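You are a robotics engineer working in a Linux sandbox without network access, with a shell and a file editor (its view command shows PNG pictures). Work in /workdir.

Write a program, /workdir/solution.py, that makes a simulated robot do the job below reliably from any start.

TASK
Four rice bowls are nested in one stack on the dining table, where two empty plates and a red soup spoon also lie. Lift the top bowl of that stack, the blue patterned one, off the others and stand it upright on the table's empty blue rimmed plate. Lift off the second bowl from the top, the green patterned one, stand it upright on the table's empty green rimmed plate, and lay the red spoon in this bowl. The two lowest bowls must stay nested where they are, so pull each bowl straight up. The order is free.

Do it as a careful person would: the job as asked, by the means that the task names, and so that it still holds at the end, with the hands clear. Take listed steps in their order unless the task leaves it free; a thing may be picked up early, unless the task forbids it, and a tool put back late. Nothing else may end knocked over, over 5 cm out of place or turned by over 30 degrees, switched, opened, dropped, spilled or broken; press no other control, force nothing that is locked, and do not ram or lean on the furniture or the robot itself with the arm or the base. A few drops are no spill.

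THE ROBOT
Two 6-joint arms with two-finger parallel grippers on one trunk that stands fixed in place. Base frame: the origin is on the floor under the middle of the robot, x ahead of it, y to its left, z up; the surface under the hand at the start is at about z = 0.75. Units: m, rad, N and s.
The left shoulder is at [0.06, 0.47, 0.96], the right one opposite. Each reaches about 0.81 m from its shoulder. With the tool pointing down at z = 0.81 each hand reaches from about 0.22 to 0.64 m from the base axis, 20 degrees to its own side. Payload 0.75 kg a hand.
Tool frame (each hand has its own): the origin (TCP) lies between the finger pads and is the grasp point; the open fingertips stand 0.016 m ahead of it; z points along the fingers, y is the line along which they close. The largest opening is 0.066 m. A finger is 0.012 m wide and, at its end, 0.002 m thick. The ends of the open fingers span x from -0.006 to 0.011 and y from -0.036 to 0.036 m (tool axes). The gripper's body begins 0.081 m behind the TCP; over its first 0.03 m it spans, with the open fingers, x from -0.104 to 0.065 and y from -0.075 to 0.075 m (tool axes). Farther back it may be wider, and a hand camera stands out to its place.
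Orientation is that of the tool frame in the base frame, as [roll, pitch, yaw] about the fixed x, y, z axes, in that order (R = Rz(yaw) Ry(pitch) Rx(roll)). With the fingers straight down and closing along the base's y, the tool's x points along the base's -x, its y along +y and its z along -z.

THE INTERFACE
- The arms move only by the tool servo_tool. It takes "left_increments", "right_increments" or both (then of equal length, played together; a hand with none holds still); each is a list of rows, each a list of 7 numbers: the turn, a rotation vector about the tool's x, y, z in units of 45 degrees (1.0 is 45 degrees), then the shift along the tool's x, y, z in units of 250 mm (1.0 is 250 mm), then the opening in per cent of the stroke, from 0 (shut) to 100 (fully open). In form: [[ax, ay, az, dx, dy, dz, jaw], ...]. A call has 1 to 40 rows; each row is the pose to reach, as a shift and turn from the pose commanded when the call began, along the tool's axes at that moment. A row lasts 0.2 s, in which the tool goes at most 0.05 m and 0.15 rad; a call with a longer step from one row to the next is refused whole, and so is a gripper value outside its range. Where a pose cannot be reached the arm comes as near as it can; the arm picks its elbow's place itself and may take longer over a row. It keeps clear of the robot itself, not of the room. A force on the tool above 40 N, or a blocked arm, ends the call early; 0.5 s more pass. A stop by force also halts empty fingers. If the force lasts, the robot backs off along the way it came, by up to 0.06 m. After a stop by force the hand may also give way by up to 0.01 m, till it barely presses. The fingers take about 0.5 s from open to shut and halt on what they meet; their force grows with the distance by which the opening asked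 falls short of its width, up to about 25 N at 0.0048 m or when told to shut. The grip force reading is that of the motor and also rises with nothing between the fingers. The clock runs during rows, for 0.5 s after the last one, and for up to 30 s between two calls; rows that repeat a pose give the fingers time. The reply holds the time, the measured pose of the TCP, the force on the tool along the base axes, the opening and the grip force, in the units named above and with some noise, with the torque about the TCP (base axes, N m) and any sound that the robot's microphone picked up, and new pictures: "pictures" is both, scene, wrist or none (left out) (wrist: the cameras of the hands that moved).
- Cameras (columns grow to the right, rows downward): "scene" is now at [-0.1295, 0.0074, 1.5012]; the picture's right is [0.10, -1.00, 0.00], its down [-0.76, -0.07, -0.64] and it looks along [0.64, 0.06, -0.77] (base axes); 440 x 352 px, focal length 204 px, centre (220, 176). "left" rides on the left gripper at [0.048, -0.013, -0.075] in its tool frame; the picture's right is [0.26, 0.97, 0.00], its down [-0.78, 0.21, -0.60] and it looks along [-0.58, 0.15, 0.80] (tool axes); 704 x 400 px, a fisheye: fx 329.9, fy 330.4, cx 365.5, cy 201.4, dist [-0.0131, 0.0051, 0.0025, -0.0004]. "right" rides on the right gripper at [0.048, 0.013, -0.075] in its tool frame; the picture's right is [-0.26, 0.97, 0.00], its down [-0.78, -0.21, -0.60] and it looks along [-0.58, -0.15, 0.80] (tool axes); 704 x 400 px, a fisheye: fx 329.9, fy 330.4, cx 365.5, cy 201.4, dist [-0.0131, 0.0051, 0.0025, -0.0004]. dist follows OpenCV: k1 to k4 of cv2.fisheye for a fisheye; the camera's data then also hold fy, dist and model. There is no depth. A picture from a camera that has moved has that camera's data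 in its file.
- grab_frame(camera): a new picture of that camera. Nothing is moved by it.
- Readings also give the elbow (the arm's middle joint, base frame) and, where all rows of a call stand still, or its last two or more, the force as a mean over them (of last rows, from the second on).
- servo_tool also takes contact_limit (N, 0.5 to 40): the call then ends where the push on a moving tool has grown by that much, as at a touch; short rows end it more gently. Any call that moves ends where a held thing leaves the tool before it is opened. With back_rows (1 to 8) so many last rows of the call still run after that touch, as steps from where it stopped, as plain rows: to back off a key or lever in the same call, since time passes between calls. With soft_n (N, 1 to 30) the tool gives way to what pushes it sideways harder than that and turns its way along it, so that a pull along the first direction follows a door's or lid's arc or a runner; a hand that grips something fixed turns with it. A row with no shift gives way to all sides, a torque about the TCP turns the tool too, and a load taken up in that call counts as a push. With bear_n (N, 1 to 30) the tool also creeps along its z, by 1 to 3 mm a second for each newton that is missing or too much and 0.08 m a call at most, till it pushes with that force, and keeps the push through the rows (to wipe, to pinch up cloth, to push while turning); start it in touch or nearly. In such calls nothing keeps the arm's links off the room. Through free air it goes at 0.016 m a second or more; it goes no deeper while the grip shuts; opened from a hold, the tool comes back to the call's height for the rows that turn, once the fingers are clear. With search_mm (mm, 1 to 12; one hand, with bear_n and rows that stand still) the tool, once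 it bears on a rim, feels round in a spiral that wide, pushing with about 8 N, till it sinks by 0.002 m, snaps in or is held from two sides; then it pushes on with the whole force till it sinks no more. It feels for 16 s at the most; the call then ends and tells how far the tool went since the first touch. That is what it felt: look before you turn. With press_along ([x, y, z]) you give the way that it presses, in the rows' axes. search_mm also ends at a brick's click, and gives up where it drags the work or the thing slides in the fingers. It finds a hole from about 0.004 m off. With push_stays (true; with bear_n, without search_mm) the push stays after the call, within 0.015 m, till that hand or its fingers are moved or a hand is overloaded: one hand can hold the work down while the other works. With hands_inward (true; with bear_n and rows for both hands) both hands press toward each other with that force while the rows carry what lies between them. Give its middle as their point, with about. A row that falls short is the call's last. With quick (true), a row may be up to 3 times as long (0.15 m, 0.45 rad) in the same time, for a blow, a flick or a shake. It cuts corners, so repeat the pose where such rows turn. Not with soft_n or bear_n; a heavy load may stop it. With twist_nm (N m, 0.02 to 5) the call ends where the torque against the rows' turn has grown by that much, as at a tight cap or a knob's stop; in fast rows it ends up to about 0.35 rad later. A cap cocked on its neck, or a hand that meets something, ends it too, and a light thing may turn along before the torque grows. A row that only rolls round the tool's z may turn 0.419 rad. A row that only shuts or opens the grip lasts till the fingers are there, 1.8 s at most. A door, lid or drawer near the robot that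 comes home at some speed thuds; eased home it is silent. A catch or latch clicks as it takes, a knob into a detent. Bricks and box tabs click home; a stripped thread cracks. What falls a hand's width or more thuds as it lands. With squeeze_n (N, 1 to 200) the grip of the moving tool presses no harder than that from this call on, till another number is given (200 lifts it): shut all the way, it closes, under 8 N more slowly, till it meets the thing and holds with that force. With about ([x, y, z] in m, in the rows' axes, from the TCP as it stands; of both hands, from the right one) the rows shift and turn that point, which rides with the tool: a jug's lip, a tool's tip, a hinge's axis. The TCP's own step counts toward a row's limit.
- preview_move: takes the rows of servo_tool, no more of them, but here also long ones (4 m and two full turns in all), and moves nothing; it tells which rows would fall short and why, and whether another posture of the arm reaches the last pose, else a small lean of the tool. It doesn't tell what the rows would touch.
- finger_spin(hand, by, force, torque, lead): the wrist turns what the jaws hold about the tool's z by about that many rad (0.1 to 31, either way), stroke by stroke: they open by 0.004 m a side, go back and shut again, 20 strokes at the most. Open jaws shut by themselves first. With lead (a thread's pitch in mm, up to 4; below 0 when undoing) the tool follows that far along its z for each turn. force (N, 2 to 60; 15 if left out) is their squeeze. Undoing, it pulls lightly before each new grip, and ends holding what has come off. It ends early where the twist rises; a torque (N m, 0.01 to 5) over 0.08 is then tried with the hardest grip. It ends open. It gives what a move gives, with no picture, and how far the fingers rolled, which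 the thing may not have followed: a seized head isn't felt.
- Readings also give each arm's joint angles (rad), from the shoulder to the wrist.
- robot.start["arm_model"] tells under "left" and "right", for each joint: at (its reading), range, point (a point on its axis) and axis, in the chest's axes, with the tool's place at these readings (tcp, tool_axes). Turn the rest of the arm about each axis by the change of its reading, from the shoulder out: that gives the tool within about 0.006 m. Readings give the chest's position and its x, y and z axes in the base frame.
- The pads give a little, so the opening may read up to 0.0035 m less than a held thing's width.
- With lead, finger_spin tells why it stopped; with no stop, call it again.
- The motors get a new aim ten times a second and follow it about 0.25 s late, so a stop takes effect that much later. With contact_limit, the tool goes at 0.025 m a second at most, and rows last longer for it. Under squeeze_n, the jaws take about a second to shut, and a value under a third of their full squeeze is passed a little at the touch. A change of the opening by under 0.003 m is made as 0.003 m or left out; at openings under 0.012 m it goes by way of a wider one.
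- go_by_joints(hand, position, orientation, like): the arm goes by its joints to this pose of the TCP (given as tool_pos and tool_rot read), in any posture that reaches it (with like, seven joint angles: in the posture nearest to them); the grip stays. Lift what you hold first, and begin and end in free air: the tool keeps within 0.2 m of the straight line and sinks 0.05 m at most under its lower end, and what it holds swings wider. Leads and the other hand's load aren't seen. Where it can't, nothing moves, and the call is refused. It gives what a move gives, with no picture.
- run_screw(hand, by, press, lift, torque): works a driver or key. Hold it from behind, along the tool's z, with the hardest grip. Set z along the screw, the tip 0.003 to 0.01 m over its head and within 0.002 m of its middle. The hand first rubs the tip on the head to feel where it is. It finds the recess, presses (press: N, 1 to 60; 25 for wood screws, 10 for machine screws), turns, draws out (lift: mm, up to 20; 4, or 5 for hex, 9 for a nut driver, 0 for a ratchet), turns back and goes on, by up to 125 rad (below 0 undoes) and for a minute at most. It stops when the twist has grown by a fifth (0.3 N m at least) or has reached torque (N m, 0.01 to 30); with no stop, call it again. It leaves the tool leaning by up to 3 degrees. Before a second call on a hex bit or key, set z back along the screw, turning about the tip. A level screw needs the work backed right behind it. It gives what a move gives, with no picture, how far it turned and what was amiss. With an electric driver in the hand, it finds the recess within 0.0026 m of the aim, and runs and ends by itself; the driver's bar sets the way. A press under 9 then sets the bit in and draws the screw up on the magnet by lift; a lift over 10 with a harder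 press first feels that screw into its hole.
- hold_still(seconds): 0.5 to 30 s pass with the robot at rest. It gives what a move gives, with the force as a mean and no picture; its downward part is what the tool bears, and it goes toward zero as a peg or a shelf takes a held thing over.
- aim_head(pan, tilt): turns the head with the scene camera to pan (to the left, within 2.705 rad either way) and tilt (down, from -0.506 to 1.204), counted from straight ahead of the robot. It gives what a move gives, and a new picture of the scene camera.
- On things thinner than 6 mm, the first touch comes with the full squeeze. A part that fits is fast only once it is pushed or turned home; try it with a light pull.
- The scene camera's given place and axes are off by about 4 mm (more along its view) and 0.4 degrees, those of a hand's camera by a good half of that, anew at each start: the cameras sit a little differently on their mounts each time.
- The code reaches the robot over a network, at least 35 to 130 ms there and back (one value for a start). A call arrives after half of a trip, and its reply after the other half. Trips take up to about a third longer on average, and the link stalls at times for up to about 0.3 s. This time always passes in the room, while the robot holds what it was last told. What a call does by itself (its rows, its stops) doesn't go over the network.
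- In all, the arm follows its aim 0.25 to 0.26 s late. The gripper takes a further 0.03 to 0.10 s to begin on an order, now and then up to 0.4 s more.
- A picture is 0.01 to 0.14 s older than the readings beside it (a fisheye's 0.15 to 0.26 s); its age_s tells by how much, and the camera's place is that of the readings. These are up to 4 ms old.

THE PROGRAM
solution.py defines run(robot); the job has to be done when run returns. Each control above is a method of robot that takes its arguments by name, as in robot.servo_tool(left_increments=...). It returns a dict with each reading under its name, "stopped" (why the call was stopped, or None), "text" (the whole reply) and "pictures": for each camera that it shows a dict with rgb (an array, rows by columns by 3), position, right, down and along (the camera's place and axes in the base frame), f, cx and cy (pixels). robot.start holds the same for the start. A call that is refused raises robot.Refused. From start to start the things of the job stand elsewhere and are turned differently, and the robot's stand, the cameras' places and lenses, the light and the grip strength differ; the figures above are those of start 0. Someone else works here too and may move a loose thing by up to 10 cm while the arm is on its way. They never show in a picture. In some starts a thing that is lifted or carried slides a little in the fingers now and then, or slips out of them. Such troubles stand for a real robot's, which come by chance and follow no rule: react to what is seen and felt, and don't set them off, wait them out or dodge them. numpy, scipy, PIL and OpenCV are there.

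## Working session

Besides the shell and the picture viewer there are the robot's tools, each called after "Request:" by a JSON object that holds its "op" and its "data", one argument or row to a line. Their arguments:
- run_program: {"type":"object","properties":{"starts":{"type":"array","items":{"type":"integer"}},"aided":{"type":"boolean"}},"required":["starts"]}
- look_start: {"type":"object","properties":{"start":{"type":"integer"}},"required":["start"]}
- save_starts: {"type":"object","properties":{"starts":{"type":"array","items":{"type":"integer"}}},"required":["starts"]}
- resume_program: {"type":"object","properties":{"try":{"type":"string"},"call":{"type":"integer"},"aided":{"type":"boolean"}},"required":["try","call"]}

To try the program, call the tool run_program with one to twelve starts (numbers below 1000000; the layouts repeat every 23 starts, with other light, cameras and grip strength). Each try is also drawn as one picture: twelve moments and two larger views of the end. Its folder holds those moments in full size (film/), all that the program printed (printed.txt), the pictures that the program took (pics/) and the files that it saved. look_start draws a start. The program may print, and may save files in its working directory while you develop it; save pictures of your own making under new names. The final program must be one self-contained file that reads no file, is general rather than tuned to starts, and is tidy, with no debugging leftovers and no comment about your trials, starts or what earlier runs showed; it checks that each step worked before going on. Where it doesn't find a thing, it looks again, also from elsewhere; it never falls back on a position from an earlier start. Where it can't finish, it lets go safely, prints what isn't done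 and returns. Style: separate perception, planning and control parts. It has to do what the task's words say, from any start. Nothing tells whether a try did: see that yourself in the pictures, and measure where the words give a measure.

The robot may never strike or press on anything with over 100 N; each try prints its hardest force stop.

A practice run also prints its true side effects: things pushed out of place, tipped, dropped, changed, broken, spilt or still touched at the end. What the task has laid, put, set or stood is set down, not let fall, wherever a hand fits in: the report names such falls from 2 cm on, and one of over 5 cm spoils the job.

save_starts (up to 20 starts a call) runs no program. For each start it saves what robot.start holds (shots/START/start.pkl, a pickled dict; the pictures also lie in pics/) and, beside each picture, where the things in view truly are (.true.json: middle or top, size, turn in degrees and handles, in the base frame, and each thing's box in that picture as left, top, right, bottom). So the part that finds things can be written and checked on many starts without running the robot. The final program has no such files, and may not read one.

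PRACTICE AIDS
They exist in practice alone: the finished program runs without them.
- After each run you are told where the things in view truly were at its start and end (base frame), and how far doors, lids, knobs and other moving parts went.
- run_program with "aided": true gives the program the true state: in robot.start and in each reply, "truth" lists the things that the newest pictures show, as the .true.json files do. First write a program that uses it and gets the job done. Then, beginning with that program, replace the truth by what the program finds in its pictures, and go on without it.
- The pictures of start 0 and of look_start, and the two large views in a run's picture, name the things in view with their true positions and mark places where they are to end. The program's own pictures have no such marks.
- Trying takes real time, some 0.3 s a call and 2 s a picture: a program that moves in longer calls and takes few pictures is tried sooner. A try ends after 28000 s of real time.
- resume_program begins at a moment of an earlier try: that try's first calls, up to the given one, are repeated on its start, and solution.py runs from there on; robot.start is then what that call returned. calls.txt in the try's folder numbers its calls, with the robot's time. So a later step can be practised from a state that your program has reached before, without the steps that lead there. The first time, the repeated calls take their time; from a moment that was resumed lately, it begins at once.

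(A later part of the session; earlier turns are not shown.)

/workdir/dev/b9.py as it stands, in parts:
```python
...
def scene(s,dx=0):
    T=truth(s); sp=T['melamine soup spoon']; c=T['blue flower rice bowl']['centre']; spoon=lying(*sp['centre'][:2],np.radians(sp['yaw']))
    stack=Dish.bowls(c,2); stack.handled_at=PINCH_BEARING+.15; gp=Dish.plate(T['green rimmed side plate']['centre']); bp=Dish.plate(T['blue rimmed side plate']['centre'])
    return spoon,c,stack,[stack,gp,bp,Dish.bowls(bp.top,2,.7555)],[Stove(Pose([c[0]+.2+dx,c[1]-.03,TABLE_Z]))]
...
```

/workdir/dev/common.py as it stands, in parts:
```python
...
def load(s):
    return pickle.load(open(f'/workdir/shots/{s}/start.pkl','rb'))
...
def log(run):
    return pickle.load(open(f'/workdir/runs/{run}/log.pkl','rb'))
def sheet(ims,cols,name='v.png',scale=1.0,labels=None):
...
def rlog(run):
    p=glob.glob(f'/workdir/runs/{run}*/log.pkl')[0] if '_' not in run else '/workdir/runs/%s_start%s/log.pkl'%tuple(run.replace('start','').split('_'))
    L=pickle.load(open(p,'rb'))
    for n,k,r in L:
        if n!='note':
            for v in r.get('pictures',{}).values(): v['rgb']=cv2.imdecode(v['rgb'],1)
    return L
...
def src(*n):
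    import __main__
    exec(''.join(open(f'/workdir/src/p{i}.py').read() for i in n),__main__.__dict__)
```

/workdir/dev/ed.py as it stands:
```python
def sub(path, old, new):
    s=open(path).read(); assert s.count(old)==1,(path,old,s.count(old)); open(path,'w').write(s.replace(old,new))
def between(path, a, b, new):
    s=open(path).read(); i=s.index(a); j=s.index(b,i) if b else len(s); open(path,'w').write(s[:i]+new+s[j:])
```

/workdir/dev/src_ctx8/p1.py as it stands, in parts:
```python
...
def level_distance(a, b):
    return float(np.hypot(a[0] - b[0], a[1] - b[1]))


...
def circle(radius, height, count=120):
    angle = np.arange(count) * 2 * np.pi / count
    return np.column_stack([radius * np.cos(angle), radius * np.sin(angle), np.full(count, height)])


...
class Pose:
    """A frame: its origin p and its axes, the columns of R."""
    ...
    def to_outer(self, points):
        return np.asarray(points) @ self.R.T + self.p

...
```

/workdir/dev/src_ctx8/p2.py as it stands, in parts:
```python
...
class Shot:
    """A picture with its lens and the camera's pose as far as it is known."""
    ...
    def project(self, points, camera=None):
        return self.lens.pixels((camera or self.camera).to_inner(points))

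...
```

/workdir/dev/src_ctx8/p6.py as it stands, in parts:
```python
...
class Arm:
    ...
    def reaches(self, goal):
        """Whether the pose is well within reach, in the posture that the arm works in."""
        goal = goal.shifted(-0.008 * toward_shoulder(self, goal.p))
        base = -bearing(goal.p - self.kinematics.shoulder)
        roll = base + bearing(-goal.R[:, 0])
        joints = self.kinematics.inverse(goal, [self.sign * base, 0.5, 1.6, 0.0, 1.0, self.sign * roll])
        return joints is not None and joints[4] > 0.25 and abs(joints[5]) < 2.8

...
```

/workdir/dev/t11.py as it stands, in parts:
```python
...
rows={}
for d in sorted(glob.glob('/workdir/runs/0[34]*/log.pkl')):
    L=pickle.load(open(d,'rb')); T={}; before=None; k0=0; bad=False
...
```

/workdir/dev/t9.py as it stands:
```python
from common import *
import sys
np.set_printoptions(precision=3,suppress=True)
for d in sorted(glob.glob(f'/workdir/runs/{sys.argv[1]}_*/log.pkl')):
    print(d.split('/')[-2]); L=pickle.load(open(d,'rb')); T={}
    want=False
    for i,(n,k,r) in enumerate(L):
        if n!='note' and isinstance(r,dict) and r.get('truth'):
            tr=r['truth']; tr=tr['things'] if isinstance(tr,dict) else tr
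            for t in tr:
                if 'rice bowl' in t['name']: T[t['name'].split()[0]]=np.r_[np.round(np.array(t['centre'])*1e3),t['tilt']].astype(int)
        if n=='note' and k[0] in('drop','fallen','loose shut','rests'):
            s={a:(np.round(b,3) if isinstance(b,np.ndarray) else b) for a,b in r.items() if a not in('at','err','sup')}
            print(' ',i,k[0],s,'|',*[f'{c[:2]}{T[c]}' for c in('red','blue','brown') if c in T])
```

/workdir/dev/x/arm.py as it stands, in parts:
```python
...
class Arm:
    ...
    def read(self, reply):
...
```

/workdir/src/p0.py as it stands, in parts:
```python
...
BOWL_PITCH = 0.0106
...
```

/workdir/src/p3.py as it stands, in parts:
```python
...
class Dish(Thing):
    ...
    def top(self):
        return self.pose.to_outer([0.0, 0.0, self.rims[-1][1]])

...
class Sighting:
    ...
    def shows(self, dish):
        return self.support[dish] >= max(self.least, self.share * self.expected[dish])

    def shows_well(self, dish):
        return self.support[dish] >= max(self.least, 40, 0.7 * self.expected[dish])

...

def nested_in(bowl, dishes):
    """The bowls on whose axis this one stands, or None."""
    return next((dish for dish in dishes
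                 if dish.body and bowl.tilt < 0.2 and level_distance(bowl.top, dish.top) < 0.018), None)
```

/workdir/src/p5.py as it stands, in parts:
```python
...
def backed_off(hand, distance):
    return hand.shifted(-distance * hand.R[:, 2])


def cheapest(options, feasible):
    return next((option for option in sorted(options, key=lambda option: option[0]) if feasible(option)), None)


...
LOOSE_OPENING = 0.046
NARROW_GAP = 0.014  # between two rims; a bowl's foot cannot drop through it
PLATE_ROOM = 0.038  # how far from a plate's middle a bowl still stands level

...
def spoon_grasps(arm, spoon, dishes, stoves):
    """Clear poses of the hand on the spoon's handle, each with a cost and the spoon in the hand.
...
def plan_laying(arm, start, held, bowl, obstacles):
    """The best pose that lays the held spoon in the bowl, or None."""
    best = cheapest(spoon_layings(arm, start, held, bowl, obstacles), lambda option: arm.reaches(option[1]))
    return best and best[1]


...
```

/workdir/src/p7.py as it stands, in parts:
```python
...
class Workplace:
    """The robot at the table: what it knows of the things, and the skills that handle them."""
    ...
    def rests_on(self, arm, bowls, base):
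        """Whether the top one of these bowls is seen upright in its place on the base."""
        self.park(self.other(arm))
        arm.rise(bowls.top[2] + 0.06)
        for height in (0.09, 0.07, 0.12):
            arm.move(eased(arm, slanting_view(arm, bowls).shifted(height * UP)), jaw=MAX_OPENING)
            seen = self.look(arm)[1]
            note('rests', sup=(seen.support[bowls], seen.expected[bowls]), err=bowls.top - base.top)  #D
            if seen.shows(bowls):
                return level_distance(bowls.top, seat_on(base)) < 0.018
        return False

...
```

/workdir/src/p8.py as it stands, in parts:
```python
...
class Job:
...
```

Request:
{"op": "run_program", "data": {
  "starts": [0,1,2,3,4,5],
  "aided": true
}}

```text
start 0: the program ran to its end; ended at 362 s after 227 calls; force stops 0; side effects: none; picture: runs/041_start0/film.png
truly, at the start (base frame, m): blue flower rice bowl middle [0.42, 0.01, 0.81], turned 90.0 degrees; blue rimmed side plate middle [0.415, -0.155, 0.761], turned 90.0 degrees; green flower rice bowl middle [0.42, 0.01, 0.789], turned 90.0 degrees; green rimmed side plate middle [0.415, 0.18, 0.761], turned 90.0 degrees; melamine soup spoon middle [0.571, 0.14, 0.763], turned -90.0 degrees; red blessing rice bowl middle [0.42, 0.01, 0.8], turned 90.0 degrees; brown blessing rice bowl middle [0.42, 0.01, 0.779], turned 90.0 degrees; china soup spoon middle [0.428, -0.26, 0.763], turned -180.0 degrees; gas can lock lever middle [0.607, -0.082, 0.803], slid to 0.0 (shut 0.0, open 0.025); cassette stove knob middle [0.609, -0.14, 0.79], turned to 0.0 degrees (shut 0.0, open 160.0); red lacquer chopstick middle [0.47, 0.296, 0.753], turned -180.0 degrees; red lacquer chopstick middle [0.47, 0.31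, 0.753], turned -180.0 degrees; green sauce dish middle [0.55, -0.29, 0.76], turned 90.0 degrees; clay hot pot middle [0.75, 0.02, 0.89], turned -180.0 degrees
truly, at the end (base frame, m): blue flower rice bowl middle [0.406, -0.145, 0.784], turned 86.0 degrees; blue rimmed side plate middle [0.413, -0.15, 0.761], turned 85.0 degrees; green flower rice bowl middle [0.416, 0.182, 0.784], turned 89.0 degrees; green rimmed side plate middle [0.415, 0.18, 0.761], turned 90.0 degrees; melamine soup spoon middle [0.571, 0.14, 0.763], turned -90.0 degrees; red blessing rice bowl middle [0.419, 0.019, 0.789], turned -126.0 degrees; brown blessing rice bowl middle [0.419, 0.019, 0.779], turned 99.0 degrees; china soup spoon middle [0.428, -0.26, 0.763], turned -180.0 degrees; red lacquer chopstick middle [0.47, 0.31, 0.753], turned -180.0 degrees; red lacquer chopstick middle [0.47, 0.296, 0.753], turned -180.0 degrees; bamboo chopstick middle [0.47, -0.49, 0.753], turned -180.0 degrees; bamboo chopstick middle [0.47, -0.504, 0.753], turned -180.0 degrees; china soup spoon middle [0.428, 0.54, 0.763], turned -180.0 degrees; green sauce dish middle [0.55, -0.29, 0.76], turned 90.0 degrees; brown sauce dish middle [0.55, 0.51, 0.76], turned 90.0 degrees; cassette stove knob middle [0.609, -0.14, 0.79], turned to 0.0 degrees (shut 0.0, open 160.0)
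truly, parts that move: gas can lock lever slides from 0 (shut) to 25 (open) mm: 0 at the start, 0 to 0 on the way, 0 at the end; cassette stove knob turns from 0 (shut) to 160 (open) degrees: 0 at the start, 0 to 0 on the way, 0 at the end
drop at 66 of 132
Trouble: test; the bowl is looked for and taken again.
drop at 79 of 147
Trouble: test; the bowl is looked for and taken again.
Trouble: the bowl that was left behind is not seen upright; it is stood in its place again.

start 1: the program ran to its end; ended at 212 s after 113 calls; force stops 0; side effects: guest bowl red tipped; guest bowl red was pushed out of place; guest bowl red was to be left alone; picture: runs/041_start1/film.png
truly, at the start (base frame, m): blue flower rice bowl middle [0.47, 0.06, 0.81], turned 90.0 degrees; blue rimmed side plate middle [0.465, -0.105, 0.761], turned 90.0 degrees; green flower rice bowl middle [0.47, 0.06, 0.789], turned 90.0 degrees; green rimmed side plate middle [0.441, 0.248, 0.761], turned 89.0 degrees; melamine soup spoon middle [0.594, 0.074, 0.763], turned 174.0 degrees; red blessing rice bowl middle [0.47, 0.06, 0.8], turned 90.0 degrees; brown blessing rice bowl middle [0.47, 0.06, 0.779], turned 90.0 degrees; red lacquer chopstick middle [0.52, 0.346, 0.753], turned -180.0 degrees; red lacquer chopstick middle [0.52, 0.36, 0.753], turned -180.0 degrees; china soup spoon middle [0.478, -0.21, 0.763], turned -180.0 degrees; gas can lock lever middle [0.657, -0.032, 0.803], slid to 0.0 (shut 0.0, open 0.025); china soup spoon middle [0.478, 0.59, 0.763], turned -180.0 degrees; brown sauce dish middle [0.6, 0.56, 0.76], turned 90.0 degrees; clay hot pot middle [0.8, 0.07, 0.89], turned 180.0 degrees
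truly, at the end (base frame, m): blue flower rice bowl middle [0.469, -0.095, 0.784], turned 103.0 degrees; blue rimmed side plate middle [0.465, -0.105, 0.761], turned 90.0 degrees; green flower rice bowl middle [0.468, 0.058, 0.789], turned 90.0 degrees; green rimmed side plate middle [0.441, 0.248, 0.761], turned 89.0 degrees; melamine soup spoon middle [0.594, 0.074, 0.763], turned 174.0 degrees; red blessing rice bowl middle [0.029, -0.73, 0.036], turned -113.0 degrees; brown blessing rice bowl middle [0.468, 0.058, 0.779], turned 90.0 degrees; red lacquer chopstick middle [0.52, 0.346, 0.753], turned -180.0 degrees; red lacquer chopstick middle [0.52, 0.36, 0.753], turned -180.0 degrees; bamboo chopstick middle [0.52, -0.44, 0.753], turned -180.0 degrees; bamboo chopstick middle [0.52, -0.454, 0.753], turned -180.0 degrees; china soup spoon middle [0.478, -0.21, 0.763], turned -180.0 degrees; china soup spoon middle [0.478, 0.59, 0.763], turned -180.0 degrees; green sauce dish middle [0.6, -0.24, 0.76], turned 90.0 degrees
truly, parts that move: gas can lock lever slides from 0 (shut) to 25 (open) mm: 0 at the start, 0 to 0 on the way, 0 at the end; cassette stove knob turns from 0 (shut) to 160 (open) degrees: 0 at the start, 0 to 0 on the way, 0 at the end
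drop at 71 of 138
Trouble: test; the bowl is looked for and taken again.
Stopped: the bowl that slipped is not found or not got hold of.
Not done: the green bowl upright on the green rimmed plate.
Not done: the red spoon in the green bowl.

start 2: the program ran to its end; ended at 210 s after 112 calls; force stops 0; side effects: guest bowl red tipped; guest bowl red was to be left alone; picture: runs/041_start2/film.png
truly, at the start (base frame, m): blue flower rice bowl middle [0.42, 0.01, 0.81], turned 90.0 degrees; blue rimmed side plate middle [0.415, -0.155, 0.761], turned 90.0 degrees; green flower rice bowl middle [0.42, 0.01, 0.789], turned 90.0 degrees; green rimmed side plate middle [0.415, 0.18, 0.761], turned 90.0 degrees; melamine soup spoon middle [0.542, 0.058, 0.763], turned -87.0 degrees; red blessing rice bowl middle [0.42, 0.01, 0.8], turned 90.0 degrees; brown blessing rice bowl middle [0.42, 0.01, 0.779], turned 90.0 degrees; red lacquer chopstick middle [0.47, 0.296, 0.753], turned -180.0 degrees; red lacquer chopstick middle [0.47, 0.31, 0.753], turned -180.0 degrees; china soup spoon middle [0.428, -0.26, 0.763], turned -180.0 degrees; gas can lock lever middle [0.607, -0.082, 0.803], slid to 0.0 (shut 0.0, open 0.025); cassette stove knob middle [0.609, -0.14, 0.79], turned to 0.0 degrees (shut 0.0, open 160.0); green sauce dish middle [0.55, -0.29, 0.76], turned 90.0 degrees; clay hot pot middle [0.75, 0.02, 0.89], turned 180.0 degrees; china soup spoon middle [0.428, 0.54, 0.763], turned -180.0 degrees; brown sauce dish middle [0.55, 0.51, 0.76], turned 90.0 degrees
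truly, at the end (base frame, m): blue flower rice bowl middle [0.405, -0.148, 0.784], turned 69.0 degrees; blue rimmed side plate middle [0.413, -0.152, 0.761], turned 85.0 degrees; green flower rice bowl middle [0.417, 0.007, 0.789], turned 92.0 degrees; green rimmed side plate middle [0.415, 0.18, 0.761], turned 90.0 degrees; melamine soup spoon middle [0.542, 0.058, 0.763], turned -87.0 degrees; red blessing rice bowl middle [0.484, -0.07, 0.786], turned 65.0 degrees; brown blessing rice bowl middle [0.417, 0.007, 0.779], turned 92.0 degrees; china soup spoon middle [0.428, -0.26, 0.763], turned -180.0 degrees; red lacquer chopstick middle [0.47, 0.31, 0.753], turned -180.0 degrees; red lacquer chopstick middle [0.47, 0.296, 0.753], turned -180.0 degrees; bamboo chopstick middle [0.47, -0.49, 0.753], turned -180.0 degrees; bamboo chopstick middle [0.47, -0.504, 0.753], turned -180.0 degrees; china soup spoon middle [0.428, 0.54, 0.763], turned -180.0 degrees; green sauce dish middle [0.55, -0.29, 0.76], turned 90.0 degrees; brown sauce dish middle [0.55, 0.51, 0.76], turned 90.0 degrees; cassette stove knob middle [0.609, -0.14, 0.79], turned to 0.0 degrees (shut 0.0, open 160.0)
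truly, parts that move: gas can lock lever slides from 0 (shut) to 25 (open) mm: 0 at the start, 0 to 0 on the way, 0 at the end; cassette stove knob turns from 0 (shut) to 160 (open) degrees: 0 at the start, 0 to 0 on the way, 0 at the end
drop at 81 of 136
Trouble: test; the bowl is looked for and taken again.
Stopped: the bowl that slipped is not found or not got hold of.
Not done: the green bowl upright on the green rimmed plate.
Not done: the red spoon in the green bowl.

start 3: the program ran to its end; ended at 310 s after 194 calls; force stops 0; side effects: none; picture: runs/041_start3/film.png
truly, at the start (base frame, m): blue flower rice bowl middle [0.37, 0.01, 0.81], turned 90.0 degrees; blue rimmed side plate middle [0.365, -0.155, 0.761], turned 90.0 degrees; green flower rice bowl middle [0.37, 0.01, 0.789], turned 90.0 degrees; green rimmed side plate middle [0.355, 0.196, 0.761], turned 87.0 degrees; melamine soup spoon middle [0.511, 0.11, 0.763], turned 106.0 degrees; red blessing rice bowl middle [0.37, 0.01, 0.8], turned 90.0 degrees; brown blessing rice bowl middle [0.37, 0.01, 0.779], turned 90.0 degrees; china soup spoon middle [0.378, -0.26, 0.763], turned -180.0 degrees; gas can lock lever middle [0.557, -0.082, 0.803], slid to 0.0 (shut 0.0, open 0.025); cassette stove knob middle [0.559, -0.14, 0.79], turned to 0.0 degrees (shut 0.0, open 160.0); green sauce dish middle [0.5, -0.29, 0.76], turned 90.0 degrees; red lacquer chopstick middle [0.42, 0.296, 0.753], turned -180.0 degrees; red lacquer chopstick middle [0.42, 0.31, 0.753], turned -180.0 degrees; stove gas cartridge middle [0.705, -0.142, 0.855], turned -90.0 degrees; clay hot pot middle [0.7, 0.02, 0.89], turned 180.0 degrees
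truly, at the end (base frame, m): blue flower rice bowl middle [0.366, -0.152, 0.784], turned 89.0 degrees; blue rimmed side plate middle [0.365, -0.149, 0.761], turned 87.0 degrees; green flower rice bowl middle [0.355, 0.199, 0.784], turned 90.0 degrees; green rimmed side plate middle [0.355, 0.196, 0.761], turned 87.0 degrees; melamine soup spoon middle [0.511, 0.11, 0.763], turned 106.0 degrees; red blessing rice bowl middle [0.368, 0.012, 0.789], turned 92.0 degrees; brown blessing rice bowl middle [0.367, 0.012, 0.779], turned 92.0 degrees; china soup spoon middle [0.378, -0.26, 0.763], turned -180.0 degrees; red lacquer chopstick middle [0.42, 0.31, 0.753], turned -180.0 degrees; red lacquer chopstick middle [0.42, 0.296, 0.753], turned -180.0 degrees; bamboo chopstick middle [0.42, -0.49, 0.753], turned -180.0 degrees; bamboo chopstick middle [0.42, -0.504, 0.753], turned -180.0 degrees; green sauce dish middle [0.5, -0.29, 0.76], turned 90.0 degrees; china soup spoon middle [0.378, 0.54, 0.763], turned -180.0 degrees; brown sauce dish middle [0.5, 0.51, 0.76], turned 90.0 degrees; soy sauce cap middle [0.65, -0.52, 0.905], turned 110.0 degrees
truly, parts that move: gas can lock lever slides from 0 (shut) to 25 (open) mm: 0 at the start, 0 to 0 on the way, 0 at the end; cassette stove knob turns from 0 (shut) to 160 (open) degrees: 0 at the start, 0 to 0 on the way, 0 at the end
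drop at 78 of 133
Trouble: test; the bowl is looked for and taken again.
drop at 81 of 142
Trouble: test; the bowl is looked for and taken again.

start 4: the program ran to its end; ended at 500 s after 306 calls; force stops 0; side effects: none; picture: runs/041_start4/film.png
truly, at the start (base frame, m): blue flower rice bowl middle [0.42, 0.01, 0.81], turned 90.0 degrees; blue rimmed side plate middle [0.439, -0.147, 0.761], turned 4.0 degrees; green flower rice bowl middle [0.42, 0.01, 0.789], turned 90.0 degrees; green rimmed side plate middle [0.415, 0.18, 0.761], turned 90.0 degrees; melamine soup spoon middle [0.561, 0.141, 0.763], turned -56.0 degrees; red blessing rice bowl middle [0.42, 0.01, 0.8], turned 90.0 degrees; brown blessing rice bowl middle [0.42, 0.01, 0.779], turned 90.0 degrees; china soup spoon middle [0.428, -0.26, 0.763], turned -180.0 degrees; gas can lock lever middle [0.607, -0.082, 0.803], slid to 0.0 (shut 0.0, open 0.025); cassette stove knob middle [0.609, -0.14, 0.79], turned to 0.0 degrees (shut 0.0, open 160.0); green sauce dish middle [0.55, -0.29, 0.76], turned 90.0 degrees; red lacquer chopstick middle [0.47, 0.296, 0.753], turned -180.0 degrees; red lacquer chopstick middle [0.47, 0.31, 0.753], turned -180.0 degrees; stove gas cartridge middle [0.755, -0.142, 0.855], turned -90.0 degrees
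truly, at the end (base frame, m): blue flower rice bowl middle [0.442, -0.152, 0.784], turned -1.0 degrees; blue rimmed side plate middle [0.439, -0.147, 0.761], turned 4.0 degrees; green flower rice bowl middle [0.416, 0.183, 0.784], turned 89.0 degrees; green rimmed side plate middle [0.415, 0.18, 0.761], turned 90.0 degrees; melamine soup spoon middle [0.561, 0.141, 0.763], turned -56.0 degrees; red blessing rice bowl middle [0.408, 0.009, 0.801], turned 62.0 degrees; brown blessing rice bowl middle [0.409, 0.007, 0.779], turned 85.0 degrees; red lacquer chopstick middle [0.47, 0.31, 0.753], turned -180.0 degrees; red lacquer chopstick middle [0.47, 0.296, 0.753], turned -180.0 degrees; china soup spoon middle [0.428, -0.26, 0.763], turned -180.0 degrees; bamboo chopstick middle [0.47, -0.49, 0.753], turned -180.0 degrees; bamboo chopstick middle [0.47, -0.504, 0.753], turned -180.0 degrees; china soup spoon middle [0.428, 0.54, 0.763], turned -180.0 degrees; green sauce dish middle [0.55, -0.29, 0.76], turned 90.0 degrees; brown sauce dish middle [0.55, 0.51, 0.76], turned 90.0 degrees
truly, parts that move: gas can lock lever slides from 0 (shut) to 25 (open) mm: 0 at the start, 0 to 0 on the way, 0 at the end; cassette stove knob turns from 0 (shut) to 160 (open) degrees: 0 at the start, 0 to 0 on the way, 0 at the end
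Trouble: the right hand lost its hold; the bowl is looked for and taken again.
drop at 64 of 132
Trouble: test; the bowl is looked for and taken again.
drop at 71 of 143
Trouble: test; the bowl is looked for and taken again.
Trouble: the bowl that was left behind is not seen upright; it is stood in its place again.

start 5: the program ran to its end; ended at 762 s after 475 calls; force stops 0; side effects: none; picture: runs/041_start5/film.png
truly, at the start (base frame, m): blue flower rice bowl middle [0.42, 0.01, 0.81], turned 90.0 degrees; blue rimmed side plate middle [0.415, -0.155, 0.761], turned 90.0 degrees; green flower rice bowl middle [0.42, 0.01, 0.789], turned 90.0 degrees; green rimmed side plate middle [0.447, 0.182, 0.761], turned 83.0 degrees; melamine soup spoon middle [0.535, 0.012, 0.763], turned -106.0 degrees; red blessing rice bowl middle [0.42, 0.01, 0.8], turned 90.0 degrees; brown blessing rice bowl middle [0.42, 0.01, 0.779], turned 90.0 degrees; red lacquer chopstick middle [0.47, 0.296, 0.753], turned -180.0 degrees; red lacquer chopstick middle [0.47, 0.31, 0.753], turned -180.0 degrees; china soup spoon middle [0.428, -0.26, 0.763], turned -180.0 degrees; gas can lock lever middle [0.607, -0.082, 0.803], slid to 0.0 (shut 0.0, open 0.025); cassette stove knob middle [0.609, -0.14, 0.79], turned to 0.0 degrees (shut 0.0, open 160.0)
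truly, at the end (base frame, m): blue flower rice bowl middle [0.408, -0.145, 0.784], turned 87.0 degrees; blue rimmed side plate middle [0.414, -0.145, 0.761], turned 89.0 degrees; green flower rice bowl middle [0.448, 0.185, 0.784], turned 91.0 degrees; green rimmed side plate middle [0.447, 0.182, 0.761], turned 83.0 degrees; melamine soup spoon middle [0.535, 0.012, 0.763], turned -106.0 degrees; red blessing rice bowl middle [0.388, 0.001, 0.789], turned 24.0 degrees; brown blessing rice bowl middle [0.388, 0.001, 0.779], turned 114.0 degrees; china soup spoon middle [0.428, -0.26, 0.763], turned -180.0 degrees; red lacquer chopstick middle [0.47, 0.31, 0.753], turned -180.0 degrees; red lacquer chopstick middle [0.47, 0.296, 0.753], turned -180.0 degrees; bamboo chopstick middle [0.47, -0.49, 0.753], turned -180.0 degrees; bamboo chopstick middle [0.47, -0.504, 0.753], turned -180.0 degrees; china soup spoon middle [0.428, 0.54, 0.763], turned -180.0 degrees; green sauce dish middle [0.55, -0.29, 0.76], turned 90.0 degrees; brown sauce dish middle [0.55, 0.51, 0.76], turned 90.0 degrees
truly, parts that move: gas can lock lever slides from 0 (shut) to 25 (open) mm: 0 at the start, 0 to 0 on the way, 0 at the end; cassette stove knob turns from 0 (shut) to 160 (open) degrees: 0 at the start, 0 to 0 on the way, 0 at the end
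Trouble: the right hand lost its hold; the bowl is looked for and taken again.
drop at 62 of 128
Trouble: test; the bowl is looked for and taken again.
Trouble: the right hand lost its hold; the bowl is looked for and taken again.
Trouble: the left hand lost its hold; the bowl is looked for and taken again.
drop at 57 of 124
Trouble: test; the bowl is looked for and taken again.
Trouble: the right hand lost its hold; the bowl is looked for and taken again.
Trouble: the right hand lost its hold; the bowl is looked for and taken again.
```

```bash
cd /workdir/dev && sed -i "s/T\[t\['name'\].split()\[0\]\]=np.array(t\['centre'\])/T[t['name'].split()[0]]=np.r_[np.round(np.array(t['centre'])*1e3),t['tilt']].astype(int)/; s/for c in('red','blue','green')/for c in('red','blue','brown')/" t9.py && python3 t9.py 041 | sed 's/array//; s/nested/n/; s/opening/o/; s/loose shut/ls/' | cut -c1-175
```

```text
041_start0
  47 rests {} | re[418   8 800   0] bl[ 416 -121  786    6] br[418   8 779   0]
  67 drop {'off': 66, 'total': 132} | re[396 -61 842  36] bl[ 416 -125  784    0] br[417   4 779   0]
  92 fallen {'p': ([ 0.376, -0.066,  0.865]), 'tilt': 27, 'n': False} | re[387 -60 839  27] bl[ 416 -125  784    0] br[417   4 779   0]
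  103 ls {'arm': 'right', 'o': 0.0052, 'off': 0} | re[379 -57 838  28] bl[ 416 -125  784    0] br[417   7 779   0]
  120 rests {} | re[ 421 -131  794    0] bl[ 421 -131  784    0] br[417   7 779   0]
  155 rests {} | re[ 421 -131  794    0] bl[ 421 -131  784    0] br[420  13 779   0]
  177 drop {'off': 79, 'total': 147} | re[ 395 -101  796   18] bl[ 411 -145  793   59] br[422  20 779   0]
  202 fallen {'p': ([ 0.394, -0.102,  0.825]), 'tilt': 17, 'n': False} | re[ 395 -100  796   17] bl[ 411 -145  793   59] br[422  20 779   0]
  213 ls {'arm': 'right', 'o': 0.0031, 'off': 0} | re[ 389 -102  797   16] bl[ 396 -158  793   59] br[422  20 779   0]
  230 rests {} | re[419  19 789   0] bl[ 396 -161  791   55] br[419  19 779   0]
  234 rests {} | re[419  19 789   0] bl[ 396 -161  791   55] br[419  19 779   0]
  238 rests {} | re[419  19 789   0] bl[ 396 -161  791   55] br[419  19 779   0]
  242 rests {} | re[419  19 789   0] bl[ 396 -161  791   55] br[419  19 779   0]
  268 fallen {'p': ([ 0.395, -0.137,  0.805]), 'tilt': 55, 'n': False} | re[419  19 789   0] bl[ 396 -161  791   55] br[419  19 779   0]
  279 ls {'arm': 'right', 'o': 0.0047, 'off': 0} | re[419  19 789   0] bl[ 399 -165  792   56] br[419  19 779   0]
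  297 rests {} | re[419  19 789   0] bl[ 417 -131  784    0] br[419  19 779   0]
  331 rests {} | re[419  19 789   0] bl[ 406 -145  784    0] br[419  19 779   0]
041_start1
  48 rests {} | re[469  58 800   0] bl[464 -74 787   8] br[469  58 779   0]
  68 drop {'off': 71, 'total': 138} | re[388 -20 796  66] bl[469 -95 784   0] br[468  58 779   0]
041_start2
  47 rests {} | re[419   9 800   0] bl[ 416 -122  786    7] br[419   9 779   0]
  67 drop {'off': 81, 'total': 136} | re[486 -72 789  59] bl[ 405 -148  784    0] br[418   6 779   0]
041_start3
  47 rests {} | re[369   8 800   0] bl[ 369 -123  785    5] br[369   8 779   0]
  67 drop {'off': 78, 'total': 133} | re[ 366 -118  816   50] bl[ 373 -132  784    0] br[368   6 779   0]
  92 fallen {'p': ([ 0.376, -0.138,  0.832]), 'tilt': 47, 'n': False} | re[ 366 -118  816   50] bl[ 373 -132  784    0] br[368   6 779   0]
  103 ls {'arm': 'right', 'o': 0.0026, 'off': 0} | re[ 366 -119  816   50] bl[ 372 -133  784    0] br[368   6 779   0]
  120 rests {} | re[ 372 -133  794    0] bl[ 372 -133  784    0] br[368   6 779   0]
  171 rests {} | re[ 372 -133  794    0] bl[ 372 -133  784    0] br[367   9 779   0]
  193 drop {'off': 81, 'total': 142} | re[365 -58 838   7] bl[ 371 -138  784    0] br[367   9 779   0]
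  218 fallen {'p': ([ 0.366, -0.053,  0.869]), 'tilt': 7, 'n': False} | re[365 -58 838   7] bl[ 371 -138  784    0] br[367   9 779   0]
  229 ls {'arm': 'right', 'o': 0.0026, 'off': 0} | re[357 -62 835  11] bl[ 372 -140  784    2] br[366   5 782   8]
  246 rests {} | re[368  12 789   0] bl[ 372 -141  784    0] br[367  12 779   0]
  250 rests {} | re[368  12 789   0] bl[ 372 -141  784    0] br[367  12 779   0]
  283 rests {} | re[368  12 789   0] bl[ 366 -152  784    0] br[367  12 779   0]
041_start4
  59 fallen {'p': ([0.418, 0.011, 0.848]), 'tilt': 48, 'n': False} | re[418   7 800   0] bl[412  -7 832  50] br[418   7 779   0]
  71 ls {'arm': 'left', 'o': 0.0025, 'off': 0} | re[425   2 800   1] bl[417 -11 833  49] br[426   2 779   1]
  119 rests {} | re[428   1 800   0] bl[ 436 -131  784    0] br[428   1 779   0]
  139 drop {'off': 64, 'total': 132} | re[411 -10 822  50] bl[ 436 -131  784    0] br[417   4 779   0]
  164 fallen {'p': ([0.416, 0.014, 0.841]), 'tilt': 52, 'n': False} | re[411 -10 822  50] bl[ 436 -131  784    0] br[417   4 779   0]
  176 ls {'arm': 'left', 'o': 0.0027, 'off': 0} | re[411 -15 823  51] bl[ 436 -131  784    0] br[417   3 779   1]
  225 rests {} | re[ 432 -138  794    0] bl[ 433 -138  784    0] br[409   2 779   0]
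  260 rests {} | re[ 432 -138  794    0] bl[ 433 -138  784    0] br[410   4 779   0]
  282 drop {'off': 71, 'total': 143} | re[442 -93 806  16] bl[ 437 -136  792   50] br[409   7 779   0]
  308 fallen {'p': ([ 0.46 , -0.09 ,  0.828]), 'tilt': 17, 'n': False} | re[ 446 -103  801   18] bl[ 441 -146  791   55] br[409   7 779   0]
  319 ls {'arm': 'right', 'o': 0.0043, 'off': 0} | re[439 -93 802  18] bl[ 439 -143  791   55] br[409   7 779   0]
  336 rests {} | re[408   9 801   6] bl[ 439 -143  791   55] br[409   7 779   0]
  340 rests {} | re[408   9 801   6] bl[ 439 -143  791   55] br[409   7 779   0]
  344 rests {} | re[408   9 801   6] bl[ 439 -143  791   55] br[409   7 779   0]
  348 rests {} | re[408   9 801   6] bl[ 439 -143  791   55] br[409   7 779   0]
  352 rests {} | re[408   9 801   6] bl[ 439 -143  791   55] br[409   7 779   0]
  379 fallen {'p': ([ 0.451, -0.111,  0.809]), 'tilt': 56, 'n': False} | re[408   9 801   6] bl[ 439 -143  791   55] br[409   7 779   0]
  392 ls {'arm': 'right', 'o': 0.0045, 'off': 19} | re[408   9 801   6] bl[ 446 -131  796   39] br[409   7 779   0]
  409 rests {} | re[408   9 801   6] bl[ 432 -139  784    0] br[409   7 779   0]
  442 rests {} | re[408   9 801   6] bl[ 442 -152  784    0] br[409   7 779   0]
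041_start5
  59 fallen {'p': ([0.413, 0.001, 0.84 ]), 'tilt': 0, 'n': True} | re[419   8 800   0] bl[419   8 810   0] br[419   8 779   0]
  92 rests {} | re[418   6 800   0] bl[ 417 -121  785    5] br[418   6 779   0]
  112 drop {'off': 62, 'total': 128} | re[419 -10 825  48] bl[ 416 -123  784    0] br[420   4 779   2]
  137 fallen {'p': ([0.415, 0.003, 0.843]), 'tilt': 46, 'n': False} | re[416 -11 824  46] bl[ 416 -123  784    0] br[419   3 779   0]
  149 ls {'arm': 'left', 'o': 0.0026, 'off': 0} | re[413 -15 825  47] bl[ 416 -123  784    0] br[416   2 779   1]
  209 fallen {'p': ([ 0.412, -0.006,  0.828]), 'tilt': 1, 'n': True} | re[417  -1 800   0] bl[ 416 -123  784    0] br[417  -1 779   0]
  243 rests {} | re[ 416 -121  794    0] bl[ 416 -121  784    0] br[416  -5 779   0]
  291 fallen {'p': ([ 0.41 , -0.004,  0.819]), 'tilt': 1, 'n': True} | re[ 416 -121  794    0] bl[ 416 -121  784    0] br[414  -2 779   0]
  324 rests {} | re[ 416 -121  794    0] bl[ 416 -121  784    0] br[414   2 779   0]
  328 rests {} | re[ 416 -121  794    0] bl[ 416 -121  784    0] br[414   2 779   0]
  350 drop {'off': 57, 'total': 124} | re[411 -83 821  33] bl[ 414 -113  790   21] br[414   3 779   0]
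  375 fallen {'p': ([ 0.407, -0.101,  0.846]), 'tilt': 34, 'n': False} | re[411 -83 821  33] bl[ 414 -113  790   21] br[414   3 779   0]
  386 ls {'arm': 'right', 'o': 0.0055, 'off': 0} | re[410 -80 819  37] bl[ 404 -116  791   27] br[414   7 779   0]
  403 rests {} | re[414   4 801   6] bl[ 399 -129  784    0] br[414   7 779   0]
  407 rests {} | re[414   4 801   6] bl[ 399 -129  784    0] br[414   7 779   0]
  411 rests {} | re[414   4 801   6] bl[ 399 -129  784    0] br[414   7 779   0]
  436 fallen {'p': ([0.41 , 0.004, 0.829]), 'tilt': 6, 'n': True} | re[414   4 801   6] bl[ 399 -129  784    0] br[414   7 779   0]
  493 fallen {'p': ([0.398, 0.006, 0.821]), 'tilt': 9, 'n': True} | re[401   5 794   8] bl[ 399 -129  784    0] br[404   7 779   0]
  572 fallen {'p': ([ 0.408, -0.002,  0.828]), 'tilt': 50, 'n': False} | re[395 -19 811  50] bl[ 399 -129  784    0] br[402  -5 779   0]
  584 ls {'arm': 'left', 'o': 0.0026, 'off': 0} | re[394 -24 813  51] bl[ 399 -129  784    0] br[401  -6 780   3]
  645 rests {} | re[388   1 789   0] bl[ 399 -129  784    0] br[388   1 779   0]
  649 rests {} | re[388   1 789   0] bl[ 399 -129  784    0] br[388   1 779   0]
  702 rests {} | re[388   1 789   0] bl[ 408 -145  784    0] br[388   1 779   0]
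```

```bash
cd /workdir/dev && python3 - <<'E'
from common import *
np.set_printoptions(precision=3,suppress=True)
R=[]
for d in sorted(glob.glob('/workdir/runs/0[34]*/log.pkl')):
    if d.split('/')[-2]<'033': continue
    L=pickle.load(open(d,'rb'))
    for i,(n,k,r) in enumerate(L):
        if n=='note' and k[0]=='look': lk=r
        if n=='note' and k[0]=='rests':
            s,e=r['sup']; R.append((s/max(e,1),s,e,d.split('/')[-2].replace('start',''),i,np.round(lk['d'][:3]*1e3),lk['sup']))
v=np.array([x[0] for x in R]); print(len(v),np.percentile(v,[5,10,15,25,50,75]))
for x in R:
    if x[0]<.72 or abs(x[5][2])>4: print('%.2f'%x[0],*x[1:])
E
```

```text
311 [0.835 0.923 0.928 0.976 1.    1.   ]
0.92 88 96 036_63 88 [-4.  4. -5.] [(63, 63), (77, 80), (51, 59), (88, 96)]
0.45 40 89 038_58 165 [-2. -0. -1.] [(35, 36), (86, 90), (30, 31), (40, 89)]
0.43 41 96 038_58 169 [-1. -1.  1.] [(14, 14), (81, 85), (13, 14), (41, 96)]
0.63 43 68 038_58 173 [ 0. -0. -0.] [(40, 40), (93, 96), (35, 41), (43, 68)]
0.90 89 99 040_2 238 [  6.   3. -13.] [(89, 99), (20, 41), (48, 49), (2, 53)]
0.76 93 123 040_3 226 [-9.  0. 18.] [(93, 123), (44, 44), (45, 49), (0, 0)]
0.85 93 110 040_3 389 [-4. -2.  6.] [(93, 110), (55, 56), (27, 38), (5, 5)]
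0.04 3 72 041_0 234 [ 2. -2.  0.] [(60, 60), (106, 107), (3, 3), (3, 72), (0, 0)]
0.06 4 68 041_0 238 [ 1. -1.  0.] [(60, 60), (85, 87), (0, 0), (4, 68), (0, 0)]
0.00 0 73 041_0 242 [-0.  1. -1.] [(59, 59), (114, 115), (5, 5), (0, 73), (38, 44)]
0.46 54 118 041_4 336 [ 3.  4. -6.] [(54, 118), (36, 58), (24, 27), (2, 71), (54, 58)]
0.52 57 110 041_4 340 [-1. -0.  0.] [(57, 110), (37, 58), (24, 27), (3, 59), (56, 63)]
0.04 3 74 041_4 344 [-5. -3.  3.] [(25, 57), (99, 105), (13, 13), (3, 74), (7, 8)]
0.03 3 92 041_4 348 [-1. -2.  0.] [(25, 53), (78, 78), (0, 2), (3, 92), (0, 0)]
0.00 0 0 041_4 352 [-1. -0.  2.] [(32, 49), (128, 129), (0, 0), (0, 0), (38, 41)]
0.34 40 118 041_5 403 [-0.  3. -1.] [(40, 118), (48, 48), (36, 36), (0, 61), (71, 74)]
0.38 43 113 041_5 407 [-2. -1.  1.] [(43, 113), (50, 50), (31, 33), (1, 62), (69, 78)]
0.39 44 113 041_5 411 [-1.  0. -1.] [(44, 113), (49, 49), (44, 45), (0, 75), (63, 67)]
0.99 137 139 041_5 645 [-4. -5. 10.] [(137, 139), (77, 77), (55, 56), (0, 43), (97, 108)]
```

```bash
cd /workdir/dev && python3 - <<'E'
from common import *
src(0,1,2,3)
np.set_printoptions(precision=3,suppress=True)
ims=[]
for run,idx in(('038_58',(165,169,173)),('041_4',(336,340)),('041_5',(403,))):
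    L=rlog(run)
    for i,(n,k,r) in enumerate(L):
        if n=='grab_frame': pic=list(r['pictures'].values())[0]
        if n=='note' and k[0]=='look': lk=r
        if i in idx:
            s=Shot(pic,Pose(*lk['shot'])); im=s.rgb.copy()
            for p,R,rims in lk['dishes']:
                for rim in rims:
                    for q in s.project(Pose(p,R).to_outer(circle(*rim,40))): cv2.circle(im,tuple(int(v) for v in np.round(q)),1,(255,0,0),-1)
            ims.append(im[:320,100:620])
sheet(ims,3)
E
```

```text
(no output)
```

View /workdir/dev/v.png

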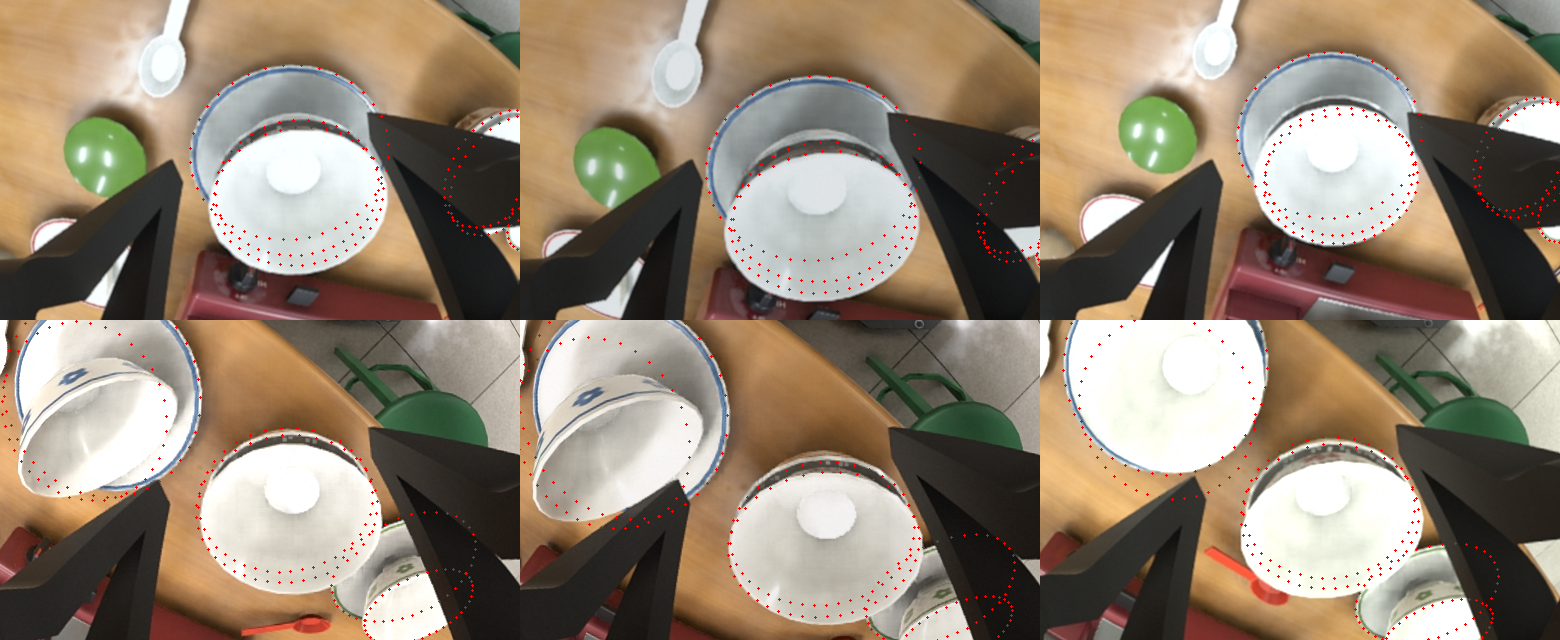

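```bash
cd /workdir && python3 - <<'E'
exec(open('dev/ed.py').read())
sub('src/p5.py','''NARROW_GAP = 0.014  # between two rims; a bowl's foot cannot drop through it
PLATE_ROOM = 0.038  #''','''NARROW_GAP = 0.018  # between two rims; a bowl's foot cannot drop through it
PLATE_ROOM = 0.029  #''')
sub('src/p7.py','''            if seen.shows(bowls):
                return level''','''            if seen.shows_well(bowls):
                return level''')
sub('src/p7.py','"""Whether the top one of these bowls is seen upright in its place on the base."""','"""Whether the top one of these bowls is seen upright and fully seated in its place on the base."""')
between('src/p3.py','def nested_in(',None,'''def nested_in(bowl, dishes):
    """The bowls in which this one is fully seated, or None."""
    return next((dish for dish in dishes
                 if dish.body and bowl.tilt < 0.2 and level_distance(bowl.top, dish.top) < 0.018
                 and bowl.top[2] < dish.top[2] + BOWL_PITCH + 0.007), None)
''')
E
cat > dev/x/e15.py <<'E'

def plan_spoon_grasp(arm, spoon, bowl, dishes, stoves, barred):
    best = None
    for cost, hand, held in sorted(spoon_grasps(arm, spoon, dishes, stoves), key=lambda o: o[0])[:150]:
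        if not (arm.reaches(hand) and arm.reaches(backed_off(hand, 0.1))): continue
        lay = cheapest(spoon_layings(arm, hand, held, bowl, dishes + stoves), lambda o: arm.reaches(o[1]))
        if lay and (best is None or cost + lay[0] < best[0]): best = (cost + lay[0], hand, held)
    return best
_layings = spoon_layings
def spoon_layings(arm, start, held, bowl, obstacles):
    for cost, hand in _layings(arm, start, held, bowl, obstacles):
        dip = np.degrees(np.arcsin((hand @ held.pose).R[2, 0]))
        if dip > STEEP[0]: yield cost, hand
STEEP = [50]
_lay = Workplace.lay_spoon
def lay_spoon(self, arm, bowl):
    hand = plan_laying(arm, arm.pose, arm.load, bowl, self.dishes + self.stoves)
    print('dip', round(np.degrees(np.arcsin((hand @ arm.load.pose).R[2, 0]))), 'lean', round(np.degrees(np.arccos(-hand.R[2, 2]))), 'down', round(-(hand @ arm.seat).R[2, 2], 2))
    _lay(self, arm, bowl)
Workplace.lay_spoon = lay_spoon
_do = Job.do
def do(self):
    STEEP[0] = 50 if int(1e4 * abs(self.place.robot.start["left_tool_pos"][0])) % 2 else 70
    _do(self)
Job.do = do
E
dev/mk.sh dev/x/e15.py; cd dev; cat > b19.py <<'E'
from b9 import *
exec(open('x/e15.py').read().split('_lay = Workplace')[0])
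for s in (3,5,6,7,10,11,13,18,21,22):
  spoon,c,stack,D,S=scene(s); out=[]
  for STEEP[0] in (50,70):
    t=time.time(); b=best(spoon,stack,D,S); out.append(b and (round(b[0],1),b[3][0],round(time.time()-t)))
  print(s,out)
E
OMP_NUM_THREADS=1 timeout 550 python3 b19.py
```

```text
2016 solution.py
3 [(np.float64(0.2), 'l', 2), (np.float64(0.2), 'l', 2)]
5 [(np.float64(1.3), 'r', 0), (np.float64(1.3), 'r', 0)]
6 [(np.float64(0.0), 'l', 2), (np.float64(0.0), 'l', 2)]
7 [(np.float64(0.7), 'r', 1), (np.float64(0.7), 'r', 1)]
10 [(np.float64(0.1), 'l', 3), (np.float64(0.1), 'l', 3)]
11 [(np.float64(0.3), 'l', 0), (np.float64(0.3), 'l', 0)]
13 [(np.float64(0.8), 'l', 1), (np.float64(0.8), 'l', 1)]
18 [(np.float64(0.1), 'r', 1), (np.float64(0.1), 'r', 1)]
21 [(np.float64(0.6), 'l', 2), (np.float64(0.6), 'l', 2)]
22 [(np.float64(0.7), 'r', 0), (np.float64(0.7), 'r', 0)]
```

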